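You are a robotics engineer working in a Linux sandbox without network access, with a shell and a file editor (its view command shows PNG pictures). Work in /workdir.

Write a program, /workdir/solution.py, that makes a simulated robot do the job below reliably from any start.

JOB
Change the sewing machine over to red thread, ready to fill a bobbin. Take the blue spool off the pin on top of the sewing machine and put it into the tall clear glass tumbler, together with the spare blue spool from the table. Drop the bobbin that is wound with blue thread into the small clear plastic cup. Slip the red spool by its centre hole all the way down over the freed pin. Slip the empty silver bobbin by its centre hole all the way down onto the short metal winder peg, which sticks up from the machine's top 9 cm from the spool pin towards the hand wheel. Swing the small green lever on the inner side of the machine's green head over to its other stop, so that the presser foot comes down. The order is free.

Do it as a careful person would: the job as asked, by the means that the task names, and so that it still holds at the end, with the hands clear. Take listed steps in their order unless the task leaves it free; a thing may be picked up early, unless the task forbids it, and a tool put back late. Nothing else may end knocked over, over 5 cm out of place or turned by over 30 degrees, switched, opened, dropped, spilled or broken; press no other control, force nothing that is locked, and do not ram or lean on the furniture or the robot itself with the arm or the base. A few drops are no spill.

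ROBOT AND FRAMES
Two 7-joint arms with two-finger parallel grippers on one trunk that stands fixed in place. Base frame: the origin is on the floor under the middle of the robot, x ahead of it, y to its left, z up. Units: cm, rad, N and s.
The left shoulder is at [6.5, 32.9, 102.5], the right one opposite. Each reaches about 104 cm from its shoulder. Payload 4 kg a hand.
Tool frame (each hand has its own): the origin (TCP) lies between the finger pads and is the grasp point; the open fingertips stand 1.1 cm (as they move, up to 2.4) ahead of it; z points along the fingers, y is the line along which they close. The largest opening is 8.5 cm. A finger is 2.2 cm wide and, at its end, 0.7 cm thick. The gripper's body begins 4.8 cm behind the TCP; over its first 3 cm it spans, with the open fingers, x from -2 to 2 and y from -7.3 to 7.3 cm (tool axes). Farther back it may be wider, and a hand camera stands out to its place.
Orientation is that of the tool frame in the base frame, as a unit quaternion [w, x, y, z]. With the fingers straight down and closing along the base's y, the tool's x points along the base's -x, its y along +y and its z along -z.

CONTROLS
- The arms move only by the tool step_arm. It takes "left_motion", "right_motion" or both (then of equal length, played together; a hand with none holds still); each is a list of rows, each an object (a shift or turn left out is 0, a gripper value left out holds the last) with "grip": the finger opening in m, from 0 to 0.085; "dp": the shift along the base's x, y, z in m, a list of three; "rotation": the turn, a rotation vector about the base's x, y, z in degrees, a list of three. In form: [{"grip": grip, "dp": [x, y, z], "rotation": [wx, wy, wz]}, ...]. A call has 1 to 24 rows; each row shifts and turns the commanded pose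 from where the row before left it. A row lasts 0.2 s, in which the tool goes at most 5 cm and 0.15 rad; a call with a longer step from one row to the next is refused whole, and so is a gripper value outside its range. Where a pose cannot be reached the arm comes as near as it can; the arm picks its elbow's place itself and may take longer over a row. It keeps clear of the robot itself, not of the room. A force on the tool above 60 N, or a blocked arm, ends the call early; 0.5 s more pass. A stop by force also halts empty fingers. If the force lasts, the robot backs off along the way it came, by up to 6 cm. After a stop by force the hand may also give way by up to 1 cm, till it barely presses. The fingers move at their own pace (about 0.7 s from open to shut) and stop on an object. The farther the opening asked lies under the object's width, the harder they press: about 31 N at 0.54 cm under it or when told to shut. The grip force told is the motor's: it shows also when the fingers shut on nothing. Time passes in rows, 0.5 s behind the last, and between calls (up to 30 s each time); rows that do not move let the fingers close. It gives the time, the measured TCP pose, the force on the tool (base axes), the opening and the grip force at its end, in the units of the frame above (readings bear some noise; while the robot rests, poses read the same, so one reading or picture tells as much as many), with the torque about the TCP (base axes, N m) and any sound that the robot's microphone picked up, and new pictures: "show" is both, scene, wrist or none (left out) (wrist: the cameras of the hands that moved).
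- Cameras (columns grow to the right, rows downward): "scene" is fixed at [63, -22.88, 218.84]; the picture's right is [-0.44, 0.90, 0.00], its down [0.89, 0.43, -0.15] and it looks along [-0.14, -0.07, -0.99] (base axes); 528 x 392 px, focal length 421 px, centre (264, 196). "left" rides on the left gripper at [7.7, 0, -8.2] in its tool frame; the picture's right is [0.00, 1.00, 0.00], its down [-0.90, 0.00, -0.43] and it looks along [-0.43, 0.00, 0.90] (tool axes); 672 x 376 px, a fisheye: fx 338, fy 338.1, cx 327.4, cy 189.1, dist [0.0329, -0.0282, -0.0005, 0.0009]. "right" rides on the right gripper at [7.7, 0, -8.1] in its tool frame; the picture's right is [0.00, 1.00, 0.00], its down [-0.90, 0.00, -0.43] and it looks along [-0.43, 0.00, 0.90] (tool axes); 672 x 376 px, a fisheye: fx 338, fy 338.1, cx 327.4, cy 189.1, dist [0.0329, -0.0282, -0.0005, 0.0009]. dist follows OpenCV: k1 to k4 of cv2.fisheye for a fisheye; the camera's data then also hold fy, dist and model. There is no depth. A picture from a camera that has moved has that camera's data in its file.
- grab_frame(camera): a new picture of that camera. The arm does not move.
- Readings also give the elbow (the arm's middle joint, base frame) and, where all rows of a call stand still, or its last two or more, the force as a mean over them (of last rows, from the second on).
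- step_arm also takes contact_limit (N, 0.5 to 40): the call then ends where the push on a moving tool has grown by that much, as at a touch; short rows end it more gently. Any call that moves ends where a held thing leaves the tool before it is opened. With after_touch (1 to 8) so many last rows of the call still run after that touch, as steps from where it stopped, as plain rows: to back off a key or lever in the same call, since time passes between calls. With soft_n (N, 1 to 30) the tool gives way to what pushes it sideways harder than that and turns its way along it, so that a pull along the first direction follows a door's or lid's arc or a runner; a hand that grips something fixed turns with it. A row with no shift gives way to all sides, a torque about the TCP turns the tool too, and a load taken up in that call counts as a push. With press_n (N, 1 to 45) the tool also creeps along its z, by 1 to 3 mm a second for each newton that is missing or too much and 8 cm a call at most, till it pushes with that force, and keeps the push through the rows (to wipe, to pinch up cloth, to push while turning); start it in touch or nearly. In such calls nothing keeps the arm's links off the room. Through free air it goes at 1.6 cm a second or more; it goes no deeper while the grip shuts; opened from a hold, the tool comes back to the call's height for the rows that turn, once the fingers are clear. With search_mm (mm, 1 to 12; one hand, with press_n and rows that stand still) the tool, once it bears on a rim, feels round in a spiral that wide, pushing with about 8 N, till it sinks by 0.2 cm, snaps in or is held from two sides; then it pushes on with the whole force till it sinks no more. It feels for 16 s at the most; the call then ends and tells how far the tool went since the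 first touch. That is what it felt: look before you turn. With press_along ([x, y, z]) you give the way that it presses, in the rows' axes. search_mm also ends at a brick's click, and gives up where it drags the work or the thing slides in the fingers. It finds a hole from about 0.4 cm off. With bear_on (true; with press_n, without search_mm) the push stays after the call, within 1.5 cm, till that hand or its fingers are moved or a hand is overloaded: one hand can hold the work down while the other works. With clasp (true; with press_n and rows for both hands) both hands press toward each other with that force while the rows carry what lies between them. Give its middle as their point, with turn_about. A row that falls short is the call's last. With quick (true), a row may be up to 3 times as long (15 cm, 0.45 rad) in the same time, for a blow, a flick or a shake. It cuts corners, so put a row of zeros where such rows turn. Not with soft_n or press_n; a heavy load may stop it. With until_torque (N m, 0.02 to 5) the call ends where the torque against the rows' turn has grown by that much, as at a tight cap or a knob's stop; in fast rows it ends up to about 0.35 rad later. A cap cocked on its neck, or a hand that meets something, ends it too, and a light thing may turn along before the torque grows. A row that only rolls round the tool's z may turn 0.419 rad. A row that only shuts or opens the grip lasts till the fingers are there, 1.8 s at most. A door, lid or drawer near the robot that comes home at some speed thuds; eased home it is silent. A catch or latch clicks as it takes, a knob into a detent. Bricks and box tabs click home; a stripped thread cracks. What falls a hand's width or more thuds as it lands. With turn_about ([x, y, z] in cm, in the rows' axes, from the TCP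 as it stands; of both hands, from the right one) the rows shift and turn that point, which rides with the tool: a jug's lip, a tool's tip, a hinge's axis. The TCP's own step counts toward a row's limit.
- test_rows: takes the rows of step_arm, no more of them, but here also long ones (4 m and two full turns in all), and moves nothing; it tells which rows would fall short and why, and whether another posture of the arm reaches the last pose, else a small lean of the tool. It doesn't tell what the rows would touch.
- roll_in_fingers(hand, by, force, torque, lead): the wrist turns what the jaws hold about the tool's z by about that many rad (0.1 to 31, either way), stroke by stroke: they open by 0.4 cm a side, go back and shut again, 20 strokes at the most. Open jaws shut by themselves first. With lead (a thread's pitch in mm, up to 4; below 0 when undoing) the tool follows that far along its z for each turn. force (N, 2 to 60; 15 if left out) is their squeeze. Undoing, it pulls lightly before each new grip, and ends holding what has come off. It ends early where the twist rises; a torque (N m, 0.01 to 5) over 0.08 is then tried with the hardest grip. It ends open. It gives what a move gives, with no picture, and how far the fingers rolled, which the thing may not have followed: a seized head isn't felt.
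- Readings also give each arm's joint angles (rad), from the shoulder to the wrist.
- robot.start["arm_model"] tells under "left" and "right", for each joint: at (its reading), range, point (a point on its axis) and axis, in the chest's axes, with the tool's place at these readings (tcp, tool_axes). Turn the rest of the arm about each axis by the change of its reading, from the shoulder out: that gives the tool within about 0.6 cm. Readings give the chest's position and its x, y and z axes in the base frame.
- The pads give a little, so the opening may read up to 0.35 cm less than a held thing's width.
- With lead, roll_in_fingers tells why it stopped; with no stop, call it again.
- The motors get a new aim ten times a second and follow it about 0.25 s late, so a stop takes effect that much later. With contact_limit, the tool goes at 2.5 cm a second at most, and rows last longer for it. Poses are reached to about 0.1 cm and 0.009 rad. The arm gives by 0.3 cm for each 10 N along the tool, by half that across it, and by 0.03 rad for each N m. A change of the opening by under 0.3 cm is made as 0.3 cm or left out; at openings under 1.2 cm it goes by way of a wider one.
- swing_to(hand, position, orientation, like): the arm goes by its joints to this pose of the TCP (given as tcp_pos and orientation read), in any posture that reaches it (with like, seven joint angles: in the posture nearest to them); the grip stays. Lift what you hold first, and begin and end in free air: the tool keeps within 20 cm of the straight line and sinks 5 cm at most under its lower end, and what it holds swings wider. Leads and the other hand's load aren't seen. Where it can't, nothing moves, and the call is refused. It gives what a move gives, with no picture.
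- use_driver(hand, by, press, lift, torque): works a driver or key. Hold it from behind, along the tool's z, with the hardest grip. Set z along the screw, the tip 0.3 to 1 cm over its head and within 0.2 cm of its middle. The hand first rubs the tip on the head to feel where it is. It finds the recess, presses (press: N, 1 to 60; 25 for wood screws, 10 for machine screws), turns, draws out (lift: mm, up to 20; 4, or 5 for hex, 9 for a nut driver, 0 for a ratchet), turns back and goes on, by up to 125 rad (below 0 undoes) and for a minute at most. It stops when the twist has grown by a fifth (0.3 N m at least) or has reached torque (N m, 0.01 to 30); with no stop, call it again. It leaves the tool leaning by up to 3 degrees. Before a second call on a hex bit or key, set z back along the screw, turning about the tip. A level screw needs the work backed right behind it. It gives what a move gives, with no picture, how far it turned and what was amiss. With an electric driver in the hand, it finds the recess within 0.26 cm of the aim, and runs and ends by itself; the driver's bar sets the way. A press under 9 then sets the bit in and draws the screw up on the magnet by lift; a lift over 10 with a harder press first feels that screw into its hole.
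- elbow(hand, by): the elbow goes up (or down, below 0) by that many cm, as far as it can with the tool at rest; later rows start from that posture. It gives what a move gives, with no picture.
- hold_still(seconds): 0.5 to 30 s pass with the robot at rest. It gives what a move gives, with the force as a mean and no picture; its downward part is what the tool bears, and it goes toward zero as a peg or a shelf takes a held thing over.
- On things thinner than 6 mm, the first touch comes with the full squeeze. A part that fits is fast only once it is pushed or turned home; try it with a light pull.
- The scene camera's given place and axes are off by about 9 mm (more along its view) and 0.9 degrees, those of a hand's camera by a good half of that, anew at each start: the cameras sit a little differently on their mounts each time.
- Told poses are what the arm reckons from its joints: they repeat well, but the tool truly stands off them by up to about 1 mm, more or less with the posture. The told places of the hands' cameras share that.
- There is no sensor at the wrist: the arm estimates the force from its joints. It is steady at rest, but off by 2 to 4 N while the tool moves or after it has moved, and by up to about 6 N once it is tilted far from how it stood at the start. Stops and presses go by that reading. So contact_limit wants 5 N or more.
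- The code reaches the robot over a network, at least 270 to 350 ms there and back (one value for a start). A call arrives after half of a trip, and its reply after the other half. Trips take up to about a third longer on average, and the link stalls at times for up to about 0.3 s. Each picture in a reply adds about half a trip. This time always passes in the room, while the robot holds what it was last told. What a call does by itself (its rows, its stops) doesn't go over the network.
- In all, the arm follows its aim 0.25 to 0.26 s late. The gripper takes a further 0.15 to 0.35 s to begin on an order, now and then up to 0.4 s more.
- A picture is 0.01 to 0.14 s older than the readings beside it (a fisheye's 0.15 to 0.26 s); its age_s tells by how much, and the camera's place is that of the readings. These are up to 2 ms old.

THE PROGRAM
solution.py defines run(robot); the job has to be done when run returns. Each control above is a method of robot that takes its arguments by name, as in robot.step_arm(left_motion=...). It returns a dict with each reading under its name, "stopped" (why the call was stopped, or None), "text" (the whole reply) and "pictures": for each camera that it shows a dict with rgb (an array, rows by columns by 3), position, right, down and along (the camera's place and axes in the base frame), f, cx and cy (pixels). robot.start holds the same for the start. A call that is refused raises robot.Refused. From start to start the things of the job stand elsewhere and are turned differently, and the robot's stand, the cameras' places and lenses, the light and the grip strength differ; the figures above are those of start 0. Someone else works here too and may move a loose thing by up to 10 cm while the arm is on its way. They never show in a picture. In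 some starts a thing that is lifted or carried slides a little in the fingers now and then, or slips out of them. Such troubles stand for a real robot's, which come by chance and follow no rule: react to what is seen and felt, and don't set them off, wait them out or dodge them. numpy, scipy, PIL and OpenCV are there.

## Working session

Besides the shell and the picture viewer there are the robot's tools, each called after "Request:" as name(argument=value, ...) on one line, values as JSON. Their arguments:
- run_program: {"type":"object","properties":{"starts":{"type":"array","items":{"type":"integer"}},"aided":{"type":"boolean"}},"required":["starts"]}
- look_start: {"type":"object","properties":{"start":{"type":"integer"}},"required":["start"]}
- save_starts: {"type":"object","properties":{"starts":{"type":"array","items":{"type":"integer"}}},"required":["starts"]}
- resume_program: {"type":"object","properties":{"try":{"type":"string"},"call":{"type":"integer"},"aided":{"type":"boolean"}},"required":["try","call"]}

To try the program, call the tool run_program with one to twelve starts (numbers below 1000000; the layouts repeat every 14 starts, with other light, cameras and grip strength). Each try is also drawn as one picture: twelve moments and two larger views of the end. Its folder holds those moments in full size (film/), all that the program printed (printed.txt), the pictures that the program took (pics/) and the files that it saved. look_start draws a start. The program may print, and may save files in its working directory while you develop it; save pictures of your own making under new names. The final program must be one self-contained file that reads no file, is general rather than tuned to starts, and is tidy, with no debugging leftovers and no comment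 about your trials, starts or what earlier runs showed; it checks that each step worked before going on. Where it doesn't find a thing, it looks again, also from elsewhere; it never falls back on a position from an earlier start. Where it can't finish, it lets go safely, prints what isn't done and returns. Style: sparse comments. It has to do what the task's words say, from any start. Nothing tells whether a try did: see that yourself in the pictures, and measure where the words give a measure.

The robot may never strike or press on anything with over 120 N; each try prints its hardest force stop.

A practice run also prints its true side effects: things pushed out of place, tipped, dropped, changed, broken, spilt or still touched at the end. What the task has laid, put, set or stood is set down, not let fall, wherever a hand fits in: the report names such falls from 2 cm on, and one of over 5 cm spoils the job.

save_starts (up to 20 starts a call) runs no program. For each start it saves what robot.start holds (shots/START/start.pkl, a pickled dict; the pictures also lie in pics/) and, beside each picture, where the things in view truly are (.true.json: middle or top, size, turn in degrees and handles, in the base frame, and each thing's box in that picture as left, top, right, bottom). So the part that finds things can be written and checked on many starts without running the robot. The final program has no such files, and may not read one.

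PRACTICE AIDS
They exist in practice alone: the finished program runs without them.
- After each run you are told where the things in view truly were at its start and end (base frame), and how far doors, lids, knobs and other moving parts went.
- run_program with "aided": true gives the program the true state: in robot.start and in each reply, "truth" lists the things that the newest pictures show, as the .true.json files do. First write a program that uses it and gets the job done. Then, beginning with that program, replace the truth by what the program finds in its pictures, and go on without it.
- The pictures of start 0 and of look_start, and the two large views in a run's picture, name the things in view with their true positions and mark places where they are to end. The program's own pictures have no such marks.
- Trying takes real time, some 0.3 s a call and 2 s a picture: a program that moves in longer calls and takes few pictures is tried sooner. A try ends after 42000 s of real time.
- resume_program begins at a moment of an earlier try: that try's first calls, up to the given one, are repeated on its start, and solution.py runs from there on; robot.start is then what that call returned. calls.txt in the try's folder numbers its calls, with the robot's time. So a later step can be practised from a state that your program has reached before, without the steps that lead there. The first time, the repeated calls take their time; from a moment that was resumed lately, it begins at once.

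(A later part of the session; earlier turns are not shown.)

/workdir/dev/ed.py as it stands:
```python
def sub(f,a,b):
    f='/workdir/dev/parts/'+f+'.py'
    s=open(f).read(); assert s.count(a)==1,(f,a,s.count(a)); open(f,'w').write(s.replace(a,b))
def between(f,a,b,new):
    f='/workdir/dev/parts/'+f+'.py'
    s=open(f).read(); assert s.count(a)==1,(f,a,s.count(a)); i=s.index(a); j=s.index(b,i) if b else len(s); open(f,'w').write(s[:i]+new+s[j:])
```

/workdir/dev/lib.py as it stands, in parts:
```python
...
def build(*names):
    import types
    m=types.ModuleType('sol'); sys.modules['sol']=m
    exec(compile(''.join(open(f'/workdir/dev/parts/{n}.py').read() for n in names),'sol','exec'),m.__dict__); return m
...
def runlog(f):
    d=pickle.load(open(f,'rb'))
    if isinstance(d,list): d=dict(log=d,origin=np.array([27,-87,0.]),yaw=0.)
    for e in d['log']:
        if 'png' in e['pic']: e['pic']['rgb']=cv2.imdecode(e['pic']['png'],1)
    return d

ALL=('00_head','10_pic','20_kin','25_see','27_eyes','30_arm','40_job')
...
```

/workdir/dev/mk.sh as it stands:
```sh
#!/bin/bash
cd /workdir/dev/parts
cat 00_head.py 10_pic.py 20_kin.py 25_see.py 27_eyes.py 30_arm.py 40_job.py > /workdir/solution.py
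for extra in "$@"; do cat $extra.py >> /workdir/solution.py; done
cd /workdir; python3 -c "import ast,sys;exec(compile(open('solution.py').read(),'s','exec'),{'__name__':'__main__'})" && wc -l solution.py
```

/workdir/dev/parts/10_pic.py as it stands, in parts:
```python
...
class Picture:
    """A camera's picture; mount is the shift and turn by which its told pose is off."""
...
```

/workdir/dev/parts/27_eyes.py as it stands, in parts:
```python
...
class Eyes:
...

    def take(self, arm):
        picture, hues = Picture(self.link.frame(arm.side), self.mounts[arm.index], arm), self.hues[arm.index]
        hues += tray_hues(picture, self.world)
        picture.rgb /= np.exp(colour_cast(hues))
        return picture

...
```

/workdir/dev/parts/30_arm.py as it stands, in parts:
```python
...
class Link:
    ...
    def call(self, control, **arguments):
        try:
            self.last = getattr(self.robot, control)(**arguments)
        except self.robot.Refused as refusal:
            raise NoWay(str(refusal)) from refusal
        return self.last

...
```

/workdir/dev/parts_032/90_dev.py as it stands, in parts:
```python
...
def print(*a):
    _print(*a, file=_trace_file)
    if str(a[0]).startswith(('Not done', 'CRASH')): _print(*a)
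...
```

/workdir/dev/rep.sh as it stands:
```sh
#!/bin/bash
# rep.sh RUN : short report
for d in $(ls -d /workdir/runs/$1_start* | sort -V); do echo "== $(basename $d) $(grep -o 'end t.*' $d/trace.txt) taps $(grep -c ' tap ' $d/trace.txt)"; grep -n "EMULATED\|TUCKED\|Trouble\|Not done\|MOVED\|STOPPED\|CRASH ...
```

Request:
run_program(starts=[1006,1007,1009,1010,1011,1012,1013,1014])

```text
start 1006: the program ran to its end; ended at 349 s after 202 calls; force stops 0; side effects: none; picture: runs/044_start1006/film.png
truly, at the start (base frame, cm): thread spool middle [47.0, -57.0, 111.5], turned 90.0 degrees; tumbler middle [60.5, -25.3, 84.6], turned 138.0 degrees; thread spool middle [74.6, -29.0, 82.5], turned -88.0 degrees; bobbin middle [78.9, -32.8, 80.6], turned 112.0 degrees; dosing cup middle [86.8, -39.4, 82.6], turned 63.0 degrees; thread spool middle [40.7, -26.5, 82.5], turned -130.0 degrees; spool pin top [47.0, -57.0, 109.1], turned 180.0 degrees; bobbin middle [49.0, -33.7, 80.6], turned 115.0 degrees; bobbin winder top [38.5, -55.0, 109.4], turned 180.0 degrees; presser foot lever middle [59.7, -49.1, 97.7], turned to 50.0 degrees (shut 0.0, open 50.0); sewing machine hand wheel middle [29.6, -55.0, 102.5], turned to -0.0 degrees (shut 0.0, open 360.0); sewing machine plug middle [25.0, -83.7, 100.0], turned -180.0 degrees; bobbin winder spindle middle [38.5, -55.0, 109.7], turned to 0.0 degrees (shut 0.0, open 360.0); bobbin winder slider middle [41.8, -52.1, 109.8], slid to 0.0 (shut 0.0, open 2.0); sewing machine speed dial middle [37.5, -46.9, 99.0], turned to 55.0 degrees (shut 0.0, open 110.0); sewing machine cord middle [28.2, -76.4, 84.1]
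truly, at the end (base frame, cm): thread spool middle [60.9, -26.8, 83.7], turned 70.0 degrees; tumbler middle [60.5, -25.3, 84.6], turned 138.0 degrees; thread spool middle [60.2, -23.7, 83.7], turned -109.0 degrees; bobbin middle [86.7, -39.4, 81.0], turned 140.0 degrees; dosing cup middle [86.8, -39.4, 82.6], turned 63.0 degrees; thread spool middle [47.1, -57.0, 111.5], turned -121.0 degrees; spool pin top [47.0, -57.0, 109.1], turned -180.0 degrees; bobbin middle [38.5, -55.0, 110.0], turned 59.0 degrees; bobbin winder top [38.5, -55.0, 109.4], turned -177.0 degrees; presser foot lever middle [59.7, -49.2, 96.0], turned to -0.0 degrees (shut 0.0, open 50.0); sewing machine hand wheel middle [29.6, -55.0, 102.5], turned to 0.0 degrees (shut 0.0, open 360.0); sewing machine plug middle [25.0, -83.7, 100.0], turned -180.0 degrees; bobbin winder slider middle [41.8, -52.1, 109.8], slid to 0.0 (shut 0.0, open 2.0); sewing machine speed dial middle [37.5, -46.9, 99.0], turned to 55.0 degrees (shut 0.0, open 110.0); sewing machine cord middle [28.2, -76.4, 84.1]; thread spool middle [41.1, -81.6, 130.5], turned -169.0 degrees
truly, parts that move: presser foot lever turns from 0 (shut) to 50 (open) degrees: 50 at the start, -0 to 50 on the way, -0 at the end; sewing machine hand wheel turns from 0 (shut) to 360 (open) degrees: -0 at the start, -0 to -0 on the way, 0 at the end; bobbin winder spindle turns from 0 (shut) to 360 (open) degrees: 0 at the start, -1.4 to 3 on the way, 3 at the end; bobbin winder slider slides from 0 (shut) to 20 (open) mm: 0 at the start, 0 to 0 on the way, 0 at the end; sewing machine speed dial turns from 0 (shut) to 110 (open) degrees: 55 at the start, 55 to 55 on the way, 55 at the end; sewing machine power switch turns from 0 (shut) to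 50 (open) degrees: -0 at the start, -0 to -0 on the way, -0 at the end; sewing machine run button slides from 0 (shut) to 3 (open) mm: -0 at the start, -0 to -0 on the way, -0 at the end; bobbin cover slides from 0 (shut) to 36 (open) mm: 0 at the start, 0 to 0 on the way, 0 at the end

start 1007: the program ran to its end; ended at 424 s after 218 calls; force stops 0; side effects: none; picture: runs/044_start1007/film.png
truly, at the start (base frame, cm): thread spool middle [87.7, -21.2, 111.5], turned 135.0 degrees; tumbler middle [75.9, 14.1, 84.6], turned 149.0 degrees; thread spool middle [85.5, 18.6, 82.5], turned 148.0 degrees; bobbin middle [97.6, 19.4, 80.6], turned -147.0 degrees; dosing cup middle [89.9, 27.0, 82.6], turned -93.0 degrees; thread spool middle [61.8, -2.7, 82.5], turned 63.0 degrees; spool pin top [87.7, -21.2, 109.1], turned -135.0 degrees; bobbin middle [72.8, -1.0, 80.6], turned -108.0 degrees; bobbin winder top [80.3, -25.8, 109.4], turned -135.0 degrees; presser foot lever middle [91.1, -6.6, 97.7], turned to 50.0 degrees (shut 0.0, open 50.0); sewing machine hand wheel middle [73.9, -32.1, 102.5], turned to -0.0 degrees (shut 0.0, open 360.0); thimble middle [49.5, -14.1, 81.0], turned 135.0 degrees; sewing machine speed dial middle [73.8, -20.8, 99.0], turned to 55.0 degrees (shut 0.0, open 110.0); sewing machine power switch middle [71.7, -22.9, 90.5], turned to -0.0 degrees (shut 0.0, open 50.0); bobbin winder spindle middle [80.3, -25.8, 109.7], turned to 0.0 degrees (shut 0.0, open 360.0); bobbin winder slider middle [80.5, -21.4, 109.8], slid to 0.0 (shut 0.0, open 2.0)
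truly, at the end (base frame, cm): thread spool middle [77.2, 14.4, 83.7], turned 120.0 degrees; tumbler middle [75.6, 14.2, 84.6], turned 146.0 degrees; thread spool middle [74.1, 14.3, 83.7], turned 157.0 degrees; bobbin middle [90.4, 26.9, 81.0], turned -118.0 degrees; dosing cup middle [89.9, 27.0, 82.6], turned -93.0 degrees; thread spool middle [87.6, -21.2, 111.5], turned 76.0 degrees; spool pin top [87.7, -21.2, 109.1], turned -135.0 degrees; bobbin middle [80.3, -25.8, 110.0], turned -135.0 degrees; bobbin winder top [80.3, -25.8, 109.4], turned -106.0 degrees; presser foot lever middle [91.2, -6.7, 96.0], turned to -0.0 degrees (shut 0.0, open 50.0); sewing machine hand wheel middle [73.9, -32.1, 102.5], turned to -0.0 degrees (shut 0.0, open 360.0); thimble middle [49.5, -14.1, 81.0], turned 135.0 degrees; sewing machine speed dial middle [73.8, -20.8, 99.0], turned to 55.0 degrees (shut 0.0, open 110.0); sewing machine power switch middle [71.7, -22.9, 90.5], turned to -0.0 degrees (shut 0.0, open 50.0); bobbin winder spindle middle [80.3, -25.8, 109.7], turned to 29.3 degrees (shut 0.0, open 360.0); bobbin winder slider middle [80.5, -21.4, 109.8], slid to 0.0 (shut 0.0, open 2.0)
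truly, parts that move: presser foot lever turns from 0 (shut) to 50 (open) degrees: 50 at the start, -0 to 50 on the way, -0 at the end; sewing machine hand wheel turns from 0 (shut) to 360 (open) degrees: -0 at the start, -0 to -0 on the way, -0 at the end; sewing machine speed dial turns from 0 (shut) to 110 (open) degrees: 55 at the start, 55 to 55 on the way, 55 at the end; sewing machine power switch turns from 0 (shut) to 50 (open) degrees: -0 at the start, -0 to -0 on the way, -0 at the end; bobbin winder spindle turns from 0 (shut) to 360 (open) degrees: 0 at the start, 0 to 29.9 on the way, 29.3 at the end; bobbin winder slider slides from 0 (shut) to 20 (open) mm: 0 at the start, 0 to 0 on the way, 0 at the end; needle drawer slides from 0 (shut) to 336 (open) mm: 0 at the start, 0 to 0 on the way, 0 at the end; sewing machine run button slides from 0 (shut) to 3 (open) mm: -0 at the start, -0 to -0 on the way, -0 at the end

start 1009: the program ran to its end; ended at 330 s after 187 calls; force stops 0; side effects: none; picture: runs/044_start1009/film.png
truly, at the start (base frame, cm): thread spool middle [80.6, -42.4, 111.5], turned 135.0 degrees; tumbler middle [64.6, -8.3, 84.6], turned 132.0 degrees; thread spool middle [78.8, -4.8, 82.5], turned 161.0 degrees; bobbin middle [88.4, -3.5, 80.6], turned 135.0 degrees; dosing cup middle [84.5, 3.5, 82.6], turned 65.0 degrees; thread spool middle [54.7, -18.6, 82.5], turned -88.0 degrees; spool pin top [80.6, -42.4, 109.1], turned -135.0 degrees; bobbin middle [61.6, -15.8, 80.6], turned -40.0 degrees; bobbin winder top [73.2, -47.0, 109.4], turned -135.0 degrees; presser foot lever middle [84.0, -27.8, 97.7], turned to 50.0 degrees (shut 0.0, open 50.0); thimble middle [42.4, -35.4, 81.0],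 turned 135.0 degrees; sewing machine speed dial middle [66.7, -42.0, 99.0], turned to 55.0 degrees (shut 0.0, open 110.0); sewing machine power switch middle [64.6, -44.1, 90.5], turned to -0.0 degrees (shut 0.0, open 50.0); sewing machine hand wheel middle [66.9, -53.3, 102.5], turned to -0.0 degrees (shut 0.0, open 360.0); bobbin winder slider middle [73.5, -42.6, 109.8], slid to 0.0 (shut 0.0, open 2.0)
truly, at the end (base frame, cm): thread spool middle [65.0, -6.7, 83.7], turned -149.0 degrees; tumbler middle [64.6, -8.3, 84.6], turned 132.0 degrees; thread spool middle [64.1, -9.7, 83.7], turned -174.0 degrees; bobbin middle [84.5, 3.5, 81.0], turned 135.0 degrees; dosing cup middle [84.5, 3.5, 82.6], turned 65.0 degrees; thread spool middle [80.6, -42.5, 111.5], turned -154.0 degrees; spool pin top [80.6, -42.4, 109.1], turned -135.0 degrees; bobbin middle [73.2, -47.0, 110.0], turned -66.0 degrees; bobbin winder top [73.2, -47.0, 109.4], turned -136.0 degrees; presser foot lever middle [84.1, -27.9, 96.0], turned to -0.0 degrees (shut 0.0, open 50.0); thimble middle [42.4, -35.4, 81.0], turned 135.0 degrees; sewing machine speed dial middle [66.7, -42.0, 99.0], turned to 55.0 degrees (shut 0.0, open 110.0); sewing machine power switch middle [64.6, -44.1, 90.5], turned to -0.0 degrees (shut 0.0, open 50.0); sewing machine hand wheel middle [66.9, -53.3, 102.5], turned to 0.0 degrees (shut 0.0, open 360.0); bobbin winder slider middle [73.5, -42.6, 109.8], slid to 0.0 (shut 0.0, open 2.0)
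truly, parts that move: presser foot lever turns from 0 (shut) to 50 (open) degrees: 50 at the start, -0 to 50 on the way, -0 at the end; sewing machine speed dial turns from 0 (shut) to 110 (open) degrees: 55 at the start, 55 to 55 on the way, 55 at the end; sewing machine power switch turns from 0 (shut) to 50 (open) degrees: -0 at the start, -0 to -0 on the way, -0 at the end; sewing machine hand wheel turns from 0 (shut) to 360 (open) degrees: -0 at the start, -0 to -0 on the way, 0 at the end; bobbin winder slider slides from 0 (shut) to 20 (open) mm: 0 at the start, 0 to 0 on the way, 0 at the end; bobbin winder spindle turns from 0 (shut) to 360 (open) degrees: 0 at the start, -1 to 0.1 on the way, -1 at the end; sewing machine run button slides from 0 (shut) to 3 (open) mm: -0 at the start, -0 to -0 on the way, -0 at the end; bobbin cover slides from 0 (shut) to 36 (open) mm: 0 at the start, 0 to 0 on the way, 0 at the end

start 1010: the program ran to its end; ended at 389 s after 219 calls; force stops 0; side effects: none; picture: runs/044_start1010/film.png
truly, at the start (base frame, cm): thread spool middle [66.5, -63.6, 111.5], turned 135.0 degrees; tumbler middle [54.7, -28.3, 84.6], turned -110.0 degrees; thread spool middle [65.9, -23.1, 82.5], turned -90.0 degrees; bobbin middle [70.3, -25.0, 80.6], turned -138.0 degrees; dosing cup middle [75.4, -14.3, 82.6], turned 58.0 degrees; thread spool middle [40.0, -40.8, 82.5], turned -164.0 degrees; spool pin top [66.5, -63.6, 109.1], turned -135.0 degrees; bobbin middle [43.5, -35.4, 80.6], turned -166.0 degrees; bobbin winder top [59.0, -68.2, 109.4], turned -135.0 degrees; presser foot lever middle [69.9, -49.1, 97.7], turned to 50.0 degrees (shut 0.0, open 50.0); thimble middle [28.3, -56.6, 81.0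], turned 135.0 degrees; sewing machine hand wheel middle [52.7, -74.6, 102.5], turned to -0.0 degrees (shut 0.0, open 360.0); sewing machine speed dial middle [52.6, -63.2, 99.0], turned to 55.0 degrees (shut 0.0, open 110.0); sewing machine power switch middle [50.5, -65.3, 90.5], turned to -0.0 degrees (shut 0.0, open 50.0); bobbin winder spindle middle [59.0, -68.2, 109.7], turned to 0.0 degrees (shut 0.0, open 360.0); bobbin winder slider middle [59.3, -63.9, 109.8], slid to 0.0 (shut 0.0, open 2.0)
truly, at the end (base frame, cm): thread spool middle [55.1, -29.8, 83.7], turned 93.0 degrees; tumbler middle [54.7, -28.3, 84.6], turned -110.0 degrees; thread spool middle [54.3, -26.7, 83.7], turned -116.0 degrees; bobbin middle [75.4, -14.3, 81.0], turned -114.0 degrees; dosing cup middle [75.4, -14.3, 82.6], turned 58.0 degrees; thread spool middle [66.5, -63.6, 111.5], turned -135.0 degrees; spool pin top [66.5, -63.6, 109.1], turned -135.0 degrees; bobbin middle [59.1, -68.2, 110.0], turned 165.0 degrees; bobbin winder top [59.0, -68.2, 109.4], turned -122.0 degrees; presser foot lever middle [70.0, -49.1, 96.0], turned to -0.0 degrees (shut 0.0, open 50.0); thimble middle [28.3, -56.6, 81.0], turned 135.0 degrees; sewing machine hand wheel middle [52.7, -74.6, 102.5], turned to 0.0 degrees (shut 0.0, open 360.0); sewing machine speed dial middle [52.6, -63.2, 99.0], turned to 55.0 degrees (shut 0.0, open 110.0); sewing machine power switch middle [50.5, -65.3, 90.5], turned to -0.0 degrees (shut 0.0, open 50.0); bobbin winder slider middle [59.3, -63.9, 109.8], slid to 0.0 (shut 0.0, open 2.0)
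truly, parts that move: presser foot lever turns from 0 (shut) to 50 (open) degrees: 50 at the start, -0 to 50 on the way, -0 at the end; sewing machine hand wheel turns from 0 (shut) to 360 (open) degrees: -0 at the start, -0 to -0 on the way, 0 at the end; sewing machine speed dial turns from 0 (shut) to 110 (open) degrees: 55 at the start, 55 to 55 on the way, 55 at the end; sewing machine power switch turns from 0 (shut) to 50 (open) degrees: -0 at the start, -0 to -0 on the way, -0 at the end; bobbin winder spindle turns from 0 (shut) to 360 (open) degrees: 0 at the start, -0.9 to 13.2 on the way, 12.8 at the end; bobbin winder slider slides from 0 (shut) to 20 (open) mm: 0 at the start, 0 to 0 on the way, 0 at the end; sewing machine run button slides from 0 (shut) to 3 (open) mm: -0 at the start, -0 to -0 on the way, -0 at the end; bobbin cover slides from 0 (shut) to 36 (open) mm: 0 at the start, 0 to 0 on the way, 0 at the end

start 1011: the program ran to its end; ended at 354 s after 202 calls; force stops 0; side effects: none; picture: runs/044_start1011/film.png
truly, at the start (base frame, cm): thread spool middle [27.0, -87.0, 111.5], turned 90.0 degrees; tumbler middle [39.8, -59.8, 84.6], turned -176.0 degrees; thread spool middle [56.9, -56.0, 82.5], turned -73.0 degrees; bobbin middle [63.3, -66.1, 80.6], turned 96.0 degrees; dosing cup middle [65.4, -59.0, 82.6], turned 169.0 degrees; thread spool middle [19.8, -51.7, 82.5], turned 80.0 degrees; spool pin top [27.0, -87.0, 109.1], turned 180.0 degrees; bobbin middle [36.2, -52.8, 80.6], turned -55.0 degrees; bobbin winder top [18.5, -85.0, 109.4], turned 180.0 degrees; presser foot lever middle [39.7, -79.1, 97.7], turned to 50.0 degrees (shut 0.0, open 50.0); sewing machine speed dial middle [17.5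, -76.9, 99.0], turned to 55.0 degrees (shut 0.0, open 110.0); sewing machine hand wheel middle [9.6, -85.0, 102.5], turned to -0.0 degrees (shut 0.0, open 360.0); bobbin winder slider middle [21.8, -82.1, 109.8], slid to 0.0 (shut 0.0, open 2.0); bobbin winder spindle middle [18.5, -85.0, 109.7], turned to 0.0 degrees (shut 0.0, open 360.0); sewing machine power switch middle [14.5, -76.9, 90.5], turned to -0.0 degrees (shut 0.0, open 50.0); thimble middle [5.0, -55.0, 81.0], turned 90.0 degrees
truly, at the end (base frame, cm): thread spool middle [41.2, -60.5, 83.7], turned 130.0 degrees; tumbler middle [39.8, -59.8, 84.6], turned -176.0 degrees; thread spool middle [38.5, -59.0, 83.7], turned -21.0 degrees; bobbin middle [66.3, -59.0, 81.0], turned 92.0 degrees; dosing cup middle [65.4, -59.0, 82.6], turned 169.0 degrees; thread spool middle [27.0, -87.1, 111.5], turned 16.0 degrees; spool pin top [27.0, -87.0, 109.1], turned 180.0 degrees; bobbin middle [18.5, -85.0, 110.0], turned -60.0 degrees; bobbin winder top [18.5, -85.0, 109.4], turned -170.0 degrees; presser foot lever middle [39.7, -79.2, 96.0], turned to -0.0 degrees (shut 0.0, open 50.0); sewing machine speed dial middle [17.5, -76.9, 99.0], turned to 55.0 degrees (shut 0.0, open 110.0); sewing machine hand wheel middle [9.6, -85.0, 102.5], turned to 0.0 degrees (shut 0.0, open 360.0); bobbin winder slider middle [21.8, -82.1, 109.8], slid to 0.0 (shut 0.0, open 2.0); bobbin winder spindle middle [18.5, -85.0, 109.7], turned to 9.7 degrees (shut 0.0, open 360.0); sewing machine power switch middle [14.5, -76.9, 90.5], turned to -0.0 degrees (shut 0.0, open 50.0); thimble middle [5.0, -55.0, 81.0], turned 90.0 degrees
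truly, parts that move: presser foot lever turns from 0 (shut) to 50 (open) degrees: 50 at the start, -0 to 50 on the way, -0 at the end; sewing machine speed dial turns from 0 (shut) to 110 (open) degrees: 55 at the start, 55 to 55 on the way, 55 at the end; sewing machine hand wheel turns from 0 (shut) to 360 (open) degrees: -0 at the start, -0 to -0 on the way, 0 at the end; bobbin winder slider slides from 0 (shut) to 20 (open) mm: 0 at the start, 0 to 0 on the way, 0 at the end; bobbin winder spindle turns from 0 (shut) to 360 (open) degrees: 0 at the start, -0.6 to 10.3 on the way, 9.7 at the end; sewing machine power switch turns from 0 (shut) to 50 (open) degrees: -0 at the start, -0 to -0 on the way, -0 at the end; sewing machine run button slides from 0 (shut) to 3 (open) mm: -0 at the start, -0 to -0 on the way, -0 at the end; bobbin cover slides from 0 (shut) to 36 (open) mm: 0 at the start, 0 to 0 on the way, 0 at the end

start 1012: the program ran to its end; ended at 352 s after 204 calls; force stops 0; side effects: none; picture: runs/044_start1012/film.png
truly, at the start (base frame, cm): thread spool middle [47.0, -57.0, 111.5], turned 90.0 degrees; tumbler middle [63.7, -22.8, 84.6], turned 169.0 degrees; thread spool middle [72.0, -24.5, 82.5], turned 80.0 degrees; bobbin middle [83.9, -26.7, 80.6], turned -144.0 degrees; dosing cup middle [88.2, -43.0, 82.6], turned -64.0 degrees; thread spool middle [44.2, -22.6, 82.5], turned -134.0 degrees; spool pin top [47.0, -57.0, 109.1], turned 180.0 degrees; bobbin middle [50.0, -29.4, 80.6], turned 167.0 degrees; bobbin winder top [38.5, -55.0, 109.4], turned 180.0 degrees; presser foot lever middle [59.7, -49.1, 97.7], turned to 50.0 degrees (shut 0.0, open 50.0); sewing machine hand wheel middle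 [29.6, -55.0, 102.5], turned to -0.0 degrees (shut 0.0, open 360.0); sewing machine plug middle [25.0, -83.7, 100.0], turned -180.0 degrees; bobbin winder spindle middle [38.5, -55.0, 109.7], turned to 0.0 degrees (shut 0.0, open 360.0); bobbin winder slider middle [41.8, -52.1, 109.8], slid to 0.0 (shut 0.0, open 2.0); sewing machine speed dial middle [37.5, -46.9, 99.0], turned to 55.0 degrees (shut 0.0, open 110.0); sewing machine cord middle [28.2, -76.4, 84.1]
truly, at the end (base frame, cm): thread spool middle [59.5, -29.8, 83.7], turned 90.0 degrees; tumbler middle [58.2, -28.9, 84.6], turned 170.0 degrees; thread spool middle [57.2, -27.9, 83.7], turned 56.0 degrees; bobbin middle [87.9, -44.0, 81.0], turned 179.0 degrees; dosing cup middle [88.2, -43.0, 82.6], turned -65.0 degrees; thread spool middle [47.1, -57.0, 111.5], turned -139.0 degrees; spool pin top [47.0, -57.0, 109.1], turned -180.0 degrees; bobbin middle [38.5, -55.0, 110.0], turned 179.0 degrees; bobbin winder top [38.5, -55.0, 109.4], turned -156.0 degrees; presser foot lever middle [59.7, -49.2, 96.0], turned to -0.0 degrees (shut 0.0, open 50.0); sewing machine hand wheel middle [29.6, -55.0, 102.5], turned to 0.0 degrees (shut 0.0, open 360.0); sewing machine plug middle [25.0, -83.7, 100.0], turned -180.0 degrees; bobbin winder spindle middle [38.5, -55.0, 109.7], turned to 23.6 degrees (shut 0.0, open 360.0); bobbin winder slider middle [41.8, -52.1, 109.8], slid to 0.0 (shut 0.0, open 2.0); sewing machine speed dial middle [37.5, -46.9, 99.0], turned to 55.0 degrees (shut 0.0, open 110.0); sewing machine cord middle [28.2, -76.4, 84.1]
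truly, parts that move: presser foot lever turns from 0 (shut) to 50 (open) degrees: 50 at the start, -0 to 50 on the way, -0 at the end; sewing machine hand wheel turns from 0 (shut) to 360 (open) degrees: -0 at the start, -0 to -0 on the way, 0 at the end; bobbin winder spindle turns from 0 (shut) to 360 (open) degrees: 0 at the start, 0 to 23.6 on the way, 23.6 at the end; bobbin winder slider slides from 0 (shut) to 20 (open) mm: 0 at the start, 0 to 0 on the way, 0 at the end; sewing machine speed dial turns from 0 (shut) to 110 (open) degrees: 55 at the start, 55 to 55 on the way, 55 at the end; sewing machine run button slides from 0 (shut) to 3 (open) mm: -0 at the start, -0 to -0 on the way, -0 at the end; sewing machine power switch turns from 0 (shut) to 50 (open) degrees: -0 at the start, -0 to -0 on the way, -0 at the end; needle drawer slides from 0 (shut) to 336 (open) mm: 0 at the start, 0 to 0 on the way, 0 at the end

start 1013: the program ran to its end; ended at 385 s after 228 calls; force stops 0; side effects: none; picture: runs/044_start1013/film.png
truly, at the start (base frame, cm): thread spool middle [73.5, -56.6, 111.5], turned 135.0 degrees; tumbler middle [69.7, -11.7, 84.6], turned 48.0 degrees; thread spool middle [72.6, -19.3, 82.5], turned -156.0 degrees; bobbin middle [79.7, -16.2, 80.6], turned -67.0 degrees; dosing cup middle [80.4, -7.4, 82.6], turned -106.0 degrees; thread spool middle [52.8, -36.8, 82.5], turned -9.0 degrees; spool pin top [73.5, -56.6, 109.1], turned -135.0 degrees; bobbin middle [56.9, -28.5, 80.6], turned 72.0 degrees; bobbin winder top [66.1, -61.2, 109.4], turned -135.0 degrees; presser foot lever middle [76.9, -42.0, 97.7], turned to 50.0 degrees (shut 0.0, open 50.0); sewing machine speed dial middle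 [59.6, -56.1, 99.0], turned to 55.0 degrees (shut 0.0, open 110.0); thimble middle [35.4, -49.5, 81.0], turned 135.0 degrees; bobbin winder slider middle [66.4, -56.8, 109.8], slid to 0.0 (shut 0.0, open 2.0); sewing machine power switch middle [57.6, -58.3, 90.5], turned to -0.0 degrees (shut 0.0, open 50.0); bobbin winder spindle middle [66.1, -61.2, 109.7], turned to 0.0 degrees (shut 0.0, open 360.0); sewing machine hand wheel middle [59.8, -67.5, 102.5], turned to -0.0 degrees (shut 0.0, open 360.0)
truly, at the end (base frame, cm): thread spool middle [70.0, -10.1, 83.7], turned -133.0 degrees; tumbler middle [69.7, -11.7, 84.6], turned 48.0 degrees; thread spool middle [69.3, -13.0, 83.7], turned -166.0 degrees; bobbin middle [81.2, -8.6, 81.3], turned 26.0 degrees; dosing cup middle [80.4, -7.4, 82.6], turned -106.0 degrees; thread spool middle [73.6, -56.5, 111.5], turned -73.0 degrees; spool pin top [73.5, -56.6, 109.1], turned -135.0 degrees; bobbin middle [66.1, -61.2, 110.0], turned 31.0 degrees; bobbin winder top [66.1, -61.2, 109.4], turned -164.0 degrees; presser foot lever middle [77.0, -42.1, 96.0], turned to -0.0 degrees (shut 0.0, open 50.0); sewing machine speed dial middle [59.6, -56.1, 99.0], turned to 55.0 degrees (shut 0.0, open 110.0); thimble middle [35.4, -49.5, 81.0], turned 135.0 degrees; bobbin winder slider middle [66.4, -56.8, 109.8], slid to 0.0 (shut 0.0, open 2.0); sewing machine power switch middle [57.6, -58.3, 90.5], turned to -0.0 degrees (shut 0.0, open 50.0); sewing machine hand wheel middle [59.8, -67.5, 102.5], turned to 0.0 degrees (shut 0.0, open 360.0)
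truly, parts that move: presser foot lever turns from 0 (shut) to 50 (open) degrees: 50 at the start, -0 to 50 on the way, -0 at the end; sewing machine speed dial turns from 0 (shut) to 110 (open) degrees: 55 at the start, 55 to 55 on the way, 55 at the end; bobbin winder slider slides from 0 (shut) to 20 (open) mm: 0 at the start, 0 to 0 on the way, 0 at the end; sewing machine power switch turns from 0 (shut) to 50 (open) degrees: -0 at the start, -0 to -0 on the way, -0 at the end; bobbin winder spindle turns from 0 (shut) to 360 (open) degrees: 0 at the start, -29.3 to 0 on the way, -29.1 at the end; sewing machine hand wheel turns from 0 (shut) to 360 (open) degrees: -0 at the start, -0 to -0 on the way, 0 at the end; sewing machine run button slides from 0 (shut) to 3 (open) mm: -0 at the start, -0 to -0 on the way, -0 at the end; bobbin cover slides from 0 (shut) to 36 (open) mm: 0 at the start, 0 to 0 on the way, 0 at the end

start 1014: the program ran to its end; ended at 644 s after 321 calls; force stops 0; side effects: none; picture: runs/044_start1014/film.png
truly, at the start (base frame, cm): thread spool middle [87.0, 27.0, 111.5], turned 180.0 degrees; tumbler middle [53.0, 40.7, 84.6], turned 85.0 degrees; thread spool middle [62.7, 58.5, 82.5], turned 3.0 degrees; bobbin middle [66.8, 65.1, 80.6], turned 83.0 degrees; dosing cup middle [73.1, 67.9, 82.6], turned -119.0 degrees; thread spool middle [58.6, 26.8, 82.5], turned -163.0 degrees; bobbin middle [59.1, 33.7, 80.6], turned -144.0 degrees; bobbin winder top [85.0, 18.5, 109.4], turned -90.0 degrees; presser foot lever middle [79.1, 39.7, 97.7], turned to 50.0 degrees (shut 0.0, open 50.0); sewing machine speed dial middle [76.9, 17.5, 99.0], turned to 55.0 degrees (shut 0.0, open 110.0); sewing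 machine run button middle [78.1, 46.0, 98.5], slid to -0.0 (shut 0.0, open 0.3)
truly, at the end (base frame, cm): thread spool middle [53.4, 39.2, 83.7], turned 97.0 degrees; tumbler middle [53.0, 40.7, 84.6], turned 86.0 degrees; thread spool middle [52.6, 42.2, 83.7], turned -23.0 degrees; bobbin middle [73.3, 68.7, 81.0], turned -161.0 degrees; dosing cup middle [73.1, 67.9, 82.6], turned -119.0 degrees; thread spool middle [87.0, 27.0, 111.5], turned -76.0 degrees; spool pin top [87.0, 27.0, 109.1], turned -90.0 degrees; bobbin middle [85.0, 18.5, 110.0], turned -165.0 degrees; bobbin winder top [85.0, 18.5, 109.4], turned 71.0 degrees; presser foot lever middle [79.2, 39.7, 96.0], turned to -0.0 degrees (shut 0.0, open 50.0); sewing machine speed dial middle [76.9, 17.5, 99.0], turned to 55.0 degrees (shut 0.0, open 110.0)
truly, parts that move: presser foot lever turns from 0 (shut) to 50 (open) degrees: 50 at the start, -0 to 50 on the way, -0 at the end; sewing machine speed dial turns from 0 (shut) to 110 (open) degrees: 55 at the start, 55 to 55 on the way, 55 at the end; sewing machine run button slides from 0 (shut) to 3 (open) mm: -0 at the start, -0 to -0 on the way, -0 at the end; bobbin winder slider slides from 0 (shut) to 20 (open) mm: 0 at the start, 0 to 0 on the way, 0 at the end; bobbin winder spindle turns from 0 (shut) to 360 (open) degrees: 0 at the start, -0.2 to 160.8 on the way, 160.8 at the end; sewing machine hand wheel turns from 0 (shut) to 360 (open) degrees: -0 at the start, -0 to -0 on the way, 0 at the end; sewing machine needle bar slides from 0 (shut) to 14 (open) mm: -0 at the start, -0 to -0 on the way, -0 at the end; bobbin cover slides from 0 (shut) to 36 (open) mm: 0 at the start, 0 to 0 on the way, 0 at the end
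```

```bash
cd /workdir/dev; ./rep.sh 044; grep -n "tap \|find_hole\|load\[" ../runs/044_start1014/trace.txt | tail -90 | cut -c1-150
```

```text
== 044_start1006 end t 348.5 taps 7
== 044_start1007 end t 423.6 taps 13
== 044_start1009 end t 329.4 taps 4
== 044_start1010 end t 388.8 taps 16
106:   MOVED empty bobbin [ 2.7  -5.22 -0.  ]
109:   MOVED empty bobbin [ 1.69 -3.17  0.  ]
== 044_start1011 end t 353.8 taps 7
== 044_start1012 end t 351.6 taps 4
31:   MOVED tumbler [-5.51 -6.07  0.  ]
== 044_start1013 end t 384.9 taps 4
142:shift_aside blue bobbin   t 276.7
== 044_start1014 end t 643.5 taps 69
156:Trouble: the hole was not found
172:   MOVED empty bobbin [-1.23  7.71 -0.  ]
178:   REFUSED it found no way there; nothing moved
179:   REFUSED it found no way there; nothing moved
180:   REFUSED it found no way there; nothing moved
181:   REFUSED it found no way there; nothing moved
182:   REFUSED it found no way there; nothing moved
183:   REFUSED it found no way there; nothing moved
184:   REFUSED it found no way there; nothing moved
185:   REFUSED it found no way there; nothing moved
70:    load[26] [-0.8  -0.06  1.87] pitch 45.0 change [ 0.04 -0.06  0.04] -0.0 op 2.68
72:    load[27] [-0.83 -0.01  1.85] pitch 45.0 change [-0.02  0.05 -0.02] 0.0 op 2.68
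74:    load[28] [-0.79 -0.07  1.88] pitch 45.0 change [ 0.03 -0.06  0.03] 0.0 op 2.68
76:find_hole [  0.08   0.69 117.89]  t 170.8
77:      tap [0.19 0.03 0.7 ] [ 1.4 -0.9  0.5]
79:      tap [-0.01 -0.05  0.03] [ 1.9 -1.4  3.7]
80:      tap [ 0.03  0.07 -0.38] [ 1.6 -1.7 -2.5]
94:    load[29] [-0.82 -0.03  1.85] pitch 45.0 change [-0.03  0.04 -0.03] 0.0 op 2.68
107:    load[33] [-1.07  0.04  1.86] pitch 45.0 change [-0.27  0.04 -0.27] -0.0 op 1.85
109:    load[34] [-1.06  0.09  1.87] pitch 45.0 change [0.01 0.04 0.01] 0.0 op 1.85
111:    load[35] [-1.09 -0.    1.84] pitch 45.0 change [-0.03 -0.09 -0.03] -0.0 op 1.85
113:find_hole [ -8.79   2.46 113.89]  t 251.5
114:      tap [ 0.18 -0.01  0.75] [1.1 0.7 0. ]
116:      tap [ 0.    0.06 -0.1 ] [ 3.2 -2.1  2.6]
117:      tap [-0.04 -0.06 -0.12] [ 4.  -0.3  3.7]
118:      tap [ 0.02 -0.04 -0.1 ] [2.4 0.7 3.8]
119:      tap [-0.05  0.06 -0.1 ] [4.3 0.  3.5]
120:      tap [-0.02 -0.01 -0.1 ] [ 2.2 -1.5  2.3]
121:      tap [ 0.05 -0.03 -0.1 ] [ 3.1 -1.1  3.7]
122:      tap [ 0.07  0.1  -0.13] [1.6 1.1 5.6]
123:      tap [ 0.    0.02 -0.1 ] [3.5 0.3 3.1]
124:      tap [ 0.08  0.03 -0.08] [3.5 1.6 3.7]
125:      tap [-0.02  0.02 -0.11] [1.2 0.4 3.9]
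126:      tap [-0.13  0.02 -0.12] [ 1.2 -0.4  2.1]
127:      tap [-0.08 -0.02 -0.12] [ 2.  -0.6  4.6]
128:      tap [ 0.03 -0.14 -0.09] [ 2.4 -0.8  5.6]
129:      tap [ 0.05 -0.09 -0.09] [ 3.4 -0.6  4.8]
130:      tap [-0.05  0.05 -0.11] [3.5 1.  3.9]
131:      tap [ 0.07  0.04 -0.1 ] [ 3.3 -0.9  4.2]
132:      tap [-0.02  0.17 -0.09] [ 3.3 -1.   3.3]
133:      tap [ 0.01 -0.13 -0.1 ] [3.4 0.2 3.6]
134:      tap [ 0.    0.06 -0.09] [ 2.  -0.2  4.8]
135:      tap [-0.03 -0.1  -0.1 ] [ 2.7 -0.9  4.7]
136:      tap [ 0.01  0.18 -0.11] [ 2.6 -0.2  3.7]
137:      tap [-0.16 -0.09 -0.1 ] [ 4.2 -1.6  4.1]
138:      tap [ 0.01  0.09 -0.09] [ 3.8 -0.3  3.5]
139:      tap [ 0.06 -0.03 -0.07] [ 3.1 -0.7  4.1]
140:      tap [-0.08  0.1  -0.09] [1.7 1.4 4.9]
141:      tap [-0.1  -0.11 -0.09] [3.4 1.1 5.3]
142:      tap [-0.09  0.04 -0.09] [ 4.4 -0.4  5.3]
143:      tap [ 0.1  -0.09 -0.11] [2.1 0.  6. ]
144:      tap [-0.1  -0.06 -0.11] [2.9 0.5 5.1]
145:      tap [ 0.15  0.07 -0.1 ] [ 2.2 -2.   4.6]
146:      tap [ 0.11 -0.01 -0.09] [ 3.8 -0.5  5.6]
147:      tap [-0.03  0.12 -0.09] [4.2 0.5 5.1]
148:      tap [ 0.04 -0.09 -0.09] [ 2.2 -1.   3.7]
149:      tap [ 0.02  0.02 -0.09] [ 3.5 -0.1  4. ]
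150:      tap [-0.15  0.07 -0.1 ] [ 1.3 -1.9  4.4]
151:      tap [ 0.   -0.06 -0.1 ] [ 2.4 -0.1  5.8]
152:      tap [ 0.05  0.13 -0.1 ] [1.1 0.3 4.5]
153:      tap [-0.18  0.03 -0.1 ] [3.4 0.1 4.1]
154:      tap [-0.03 -0.   -0.09] [2.3 0.6 6.6]
155:      tap [-0.06 -0.15 -0.1 ] [ 1.5 -0.9  5.2]
160:    load[36] [-1.12  0.02  1.81] pitch 45.0 change [-0.03  0.02 -0.03] 0.0 op 1.79
162:    load[37] [-1.14  0.06  1.78] pitch 45.0 change [-0.03  0.05 -0.03] -0.0 op 1.79
177:    load[42] [-0.75  0.07  2.17] pitch 45.0 change [0.04 0.07 0.04] -0.0 op 1.85
187:    load[43] [-0.78  0.1   2.15] pitch 45.0 change [-0.03  0.03 -0.03] 0.0 op 1.79
189:    load[44] [-0.8   0.06  2.13] pitch 45.0 change [-0.02 -0.04 -0.02] 0.0 op 1.79
191:find_hole [ -8.84   2.88 113.89]  t 463.8
192:      tap [0.17 0.03 0.75] [ 1.4 -1.4  0.3]
194:      tap [ 0.06 -0.03 -0.12] [ 3.8 -0.7  2.3]
195:      tap [-0.05 -0.01 -0.11] [ 1.8 -0.9  2.1]
196:      tap [ 0.04  0.01 -0.12] [ 2.1 -1.5  4.9]
197:      tap [ 0.01  0.01 -0.12] [ 2.  -1.   3.7]
198:      tap [-0.07  0.06 -0.11] [3.6 0.6 5. ]
199:      tap [-0.02 -0.07 -0.11] [3.1 1.  5. ]
200:      tap [ 0.04  0.04 -0.12] [1.3 0.  6.2]
201:      tap [-0.04  0.07 -0.1 ] [ 3.7 -1.4  4.6]
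202:      tap [ 0.04  0.11 -0.13] [ 2.8 -0.6  4.5]
203:      tap [ 0.06 -0.07 -0.11] [4.1 1.4 5.6]
204:      tap [-0.    0.04 -0.12] [5.4 0.1 4.3]
205:      tap [-0.04 -0.04 -0.12] [3.8 1.2 4.9]
206:      tap [-0.1   0.02 -0.11] [ 1.3 -0.9  4.1]
207:      tap [ 0.12 -0.   -0.11] [ 2.8 -0.9  5.8]
208:      tap [-0.   -0.11 -0.11] [1.7 0.4 5. ]
209:      tap [ 0.09  0.09 -0.11] [2.4 0.1 4.8]
210:      tap [-0.03 -0.08 -0.1 ] [3.2 0.7 4.9]
211:      tap [-0.08 -0.03 -0.1 ] [0.6 0.7 4.8]
212:      tap [-0.02  0.04 -0.11] [-0.2 -0.6  3.8]
213:      tap [ 0.03 -0.02 -0.12] [ 1.2 -0.4  4.2]
214:      tap [ 0.01  0.14 -0.11] [ 2.3 -0.2  6.1]
215:      tap [ 0.08  0.01 -0.12] [ 0.9 -1.4  4.8]
216:      tap [ 0.09 -0.03 -0.12] [2.4 0.4 4.9]
217:      tap [-0.06  0.11 -0.31] [2.  2.2 4.1]
221:    load[45] [-0.81  0.09  2.12] pitch 45.0 change [-0.01  0.03 -0.01] 0.0 op 1.79
229:    load[46] [-0.8   0.04  2.13] pitch 45.0 change [ 0.01 -0.05  0.01] 0.0 op 1.79
242:    load[50] [-0.49  0.05  2.18] pitch 25.0 change [-0.01  0.05 -0.01] -0.0 op 2.08
244:    load[51] [-0.51 -0.01  2.17] pitch 25.0 change [-0.02 -0.06 -0.01] 0.0 op 2.03
246:    load[52] [-0.49  0.03  2.17] pitch 25.0 change [0.01 0.04 0.01] 0.0 op 2.03
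249:    load[53] [-0.52  0.04  2.16] pitch 25.0 change [-0.02  0.01 -0.01] -0.0 op 2.03
```

```bash
cd /workdir/dev; cat e8.py; cat > h2.py <<'EOF'
from lib import *
np.set_printoptions(precision=3)
S=build(*ALL)
L=runlog('../runs/044_start1014/log.pkl')['log']
print({k:v for k,v in L[34]['pic'].items() if k not in('rgb','png')}, L[34]['pose'])
for k in range(26,47):
    e=L[k]; P=S.Picture(e['pic']); p,r=e['pose']
    pt=p+r@[-1,0,1.9]
    print(k,e['tag'][-28:],e['side'][0],(pt-P.position)@P.axes,e['mounts'][int(e['side']=='right')]*[1,1,1,100,100,100])
EOF
python3 h2.py
```

```text
import re,glob,sys,numpy as np
for r in sys.argv[1:]:
  for f in sorted(glob.glob(f'../runs/{r}*/trace.txt')):
    s=open(f).read()
    for m in re.finditer(r'find_hole \[ *-[789][^\n]*\n(.*?)(let_go|Trouble)',s,re.S):
        b=m[1]; v=lambda t:np.array(t.split(),float)
        taps=[(v(a),v(c)) for a,c in re.findall(r'tap \[([^]]*)\] \[([^]]*)\]',b)]
        lag=re.search(r'lag \[([^]]*)\]',b); push=[(float(a),v(c)[2],v(d)[2]) for a,c,d in re.findall(r'push (\S+) \[([^]]*)\] \[([^]]*)\]',b)]
        if not taps: continue
        F0=taps[0][1][2]; mid=[p for p in push if 109.8<p[0]<110.7]
        print(f[8:20].ljust(12),'n',len(taps)-1,'lag',v(lag[1])[2],'F',round(np.median([t[1][2] for t in taps[1:-1]] or [v(re.search(r'F \[([^]]*)\]',b)[1])[2]])-F0,1),'last',taps[-1][0],'fric',mid and (round(np.median([p[1] for p in mid]),2),round(np.median([p[2] for p in mid])-F0,1)),'max',push and max(p[2] for p in push))
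{'position': array([ 80.88,  17.13, 126.71]), 'right': array([ 0.261, -0.965,  0.003]), 'down': array([-0.908, -0.247, -0.338]), 'along': array([ 0.327,  0.086, -0.941]), 'f': 338.0, 'cx': 327.4, 'cy': 189.1, 'fy': 338.1, 'dist': array([ 0.033, -0.028, -0.001,  0.001]), 'model': 'fisheye', 'age_s': 0.245} (array([ 81.11,  17.37, 115.39]), array([[ 0.679,  0.264,  0.685],
       [ 0.186, -0.965,  0.187],
       [ 0.71 ,  0.   , -0.705]]))
26 thread.fetch.pick l [-0.14   3.687 12.88 ] [-0.524 -0.412  0.871 -0.009  0.258 -0.411]
27 mount_spool.thread.approach l [-0.202  3.662 12.9  ] [-0.524 -0.412  0.871 -0.009  0.258 -0.411]
28 mount_spool.thread.approach l [-0.142  3.653 12.722] [-0.519 -0.416  0.874 -0.022  0.264 -0.403]
29 run.mount_spool.thread l [-0.164  3.673 12.899] [-0.508 -0.411  0.882 -0.019  0.252 -0.402]
30 thread.verify.view l [-0.184  3.682 12.884] [-0.508 -0.411  0.882 -0.019  0.252 -0.402]
31 fetch.pick.approach l [-0.17   3.648 12.861] [-0.508 -0.409  0.883 -0.019  0.251 -0.399]
32 fetch.pick.approach l [-0.208  3.553 12.946] [-0.437 -0.353  0.913  0.063  0.199 -0.377]
33 thread.fetch.pick l [-0.189  3.624 12.89 ] [-0.451 -0.382  0.89  -0.037  0.242 -0.362]
34 mount_bobbin.thread.approach l [-0.208  3.645 12.895] [-0.451 -0.382  0.89  -0.037  0.242 -0.362]
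35 mount_bobbin.thread.approach l [-0.139  3.608 12.878] [-0.451 -0.382  0.89  -0.037  0.242 -0.362]
36 recover.set_down.approach l [-0.158  3.633 12.894] [-0.451 -0.382  0.89  -0.037  0.242 -0.362]
37 recover.set_down.approach l [-0.199  3.604 12.938] [-0.451 -0.382  0.892 -0.049  0.25  -0.355]
38 fetch.pick.approach l [-0.174  3.624 12.931] [-0.451 -0.382  0.892 -0.049  0.25  -0.355]
39 fetch.pick.approach l [-0.193  3.594 12.963] [-0.451 -0.382  0.892 -0.049  0.25  -0.355]
40 fetch.pick.approach l [-0.164  3.609 12.915] [-0.451 -0.382  0.892 -0.049  0.25  -0.355]
41 fetch.pick.approach l [-0.166  3.627 12.908] [-0.457 -0.387  0.885 -0.094  0.286 -0.347]
42 thread.fetch.pick l [-0.201  3.639 12.905] [-0.453 -0.383  0.883 -0.076  0.27  -0.353]
43 mount_bobbin.thread.approach l [-0.203  3.658 12.88 ] [-0.453 -0.383  0.883 -0.076  0.27  -0.353]
44 mount_bobbin.thread.approach l [-0.196  3.68  12.968] [-0.453 -0.383  0.883 -0.076  0.27  -0.353]
45 run.mount_bobbin.thread l [-0.207  3.619 12.898] [-0.453 -0.383  0.883 -0.076  0.27  -0.353]
46 run.mount_bobbin.thread l [-0.163  3.655 12.891] [-0.453 -0.383  0.883 -0.076  0.27  -0.353]
```

```bash
cd /workdir/dev; python3 - <<'EOF'
from ed import *
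sub('27_eyes','''    def take(self, arm):
''','''    def take(self, arm):
        """A picture, taken once the arm has come to rest."""
        self.link.call('hold_still', seconds=0.5)
''')
EOF
./mk.sh 90_dev
```

```text
1968 solution.py
```

Request:
run_program(starts=[1014])

```text
start 1014: the program ran to its end; ended at 588 s after 368 calls; force stops 0; side effects: none; picture: runs/045_start1014/film.png
truly, at the start (base frame, cm): thread spool middle [87.0, 27.0, 111.5], turned 180.0 degrees; tumbler middle [53.0, 40.7, 84.6], turned 85.0 degrees; thread spool middle [62.7, 58.5, 82.5], turned 3.0 degrees; bobbin middle [66.8, 65.1, 80.6], turned 83.0 degrees; dosing cup middle [73.1, 67.9, 82.6], turned -119.0 degrees; thread spool middle [58.6, 26.8, 82.5], turned -163.0 degrees; bobbin middle [59.1, 33.7, 80.6], turned -144.0 degrees; bobbin winder top [85.0, 18.5, 109.4], turned -90.0 degrees; presser foot lever middle [79.1, 39.7, 97.7], turned to 50.0 degrees (shut 0.0, open 50.0); sewing machine speed dial middle [76.9, 17.5, 99.0], turned to 55.0 degrees (shut 0.0, open 110.0); sewing machine run button middle [78.1, 46.0, 98.5], slid to -0.0 (shut 0.0, open 0.3)
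truly, at the end (base frame, cm): thread spool middle [53.4, 39.3, 83.7], turned 96.0 degrees; tumbler middle [53.0, 40.7, 84.6], turned 86.0 degrees; thread spool middle [52.7, 42.3, 83.7], turned -22.0 degrees; bobbin middle [73.1, 67.7, 81.0], turned 97.0 degrees; dosing cup middle [73.1, 67.9, 82.6], turned -119.0 degrees; thread spool middle [87.0, 27.0, 111.5], turned -37.0 degrees; spool pin top [87.0, 27.0, 109.1], turned -90.0 degrees; bobbin middle [85.0, 18.5, 110.0], turned -151.0 degrees; bobbin winder top [85.0, 18.5, 109.4], turned -81.0 degrees; presser foot lever middle [79.2, 39.7, 96.0], turned to -0.0 degrees (shut 0.0, open 50.0); sewing machine speed dial middle [76.9, 17.5, 99.0], turned to 55.0 degrees (shut 0.0, open 110.0)
truly, parts that move: presser foot lever turns from 0 (shut) to 50 (open) degrees: 50 at the start, -0 to 50 on the way, -0 at the end; sewing machine speed dial turns from 0 (shut) to 110 (open) degrees: 55 at the start, 55 to 55 on the way, 55 at the end; sewing machine run button slides from 0 (shut) to 3 (open) mm: -0 at the start, -0 to -0 on the way, -0 at the end; bobbin winder slider slides from 0 (shut) to 20 (open) mm: 0 at the start, 0 to 0 on the way, 0 at the end; bobbin winder spindle turns from 0 (shut) to 360 (open) degrees: 0 at the start, -0.1 to 9 on the way, 9 at the end; sewing machine hand wheel turns from 0 (shut) to 360 (open) degrees: -0 at the start, -0 to -0 on the way, 0 at the end; sewing machine needle bar slides from 0 (shut) to 14 (open) mm: -0 at the start, -0 to -0 on the way, -0 at the end; bobbin cover slides from 0 (shut) to 36 (open) mm: 0 at the start, 0 to 0 on the way, 0 at the end
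```

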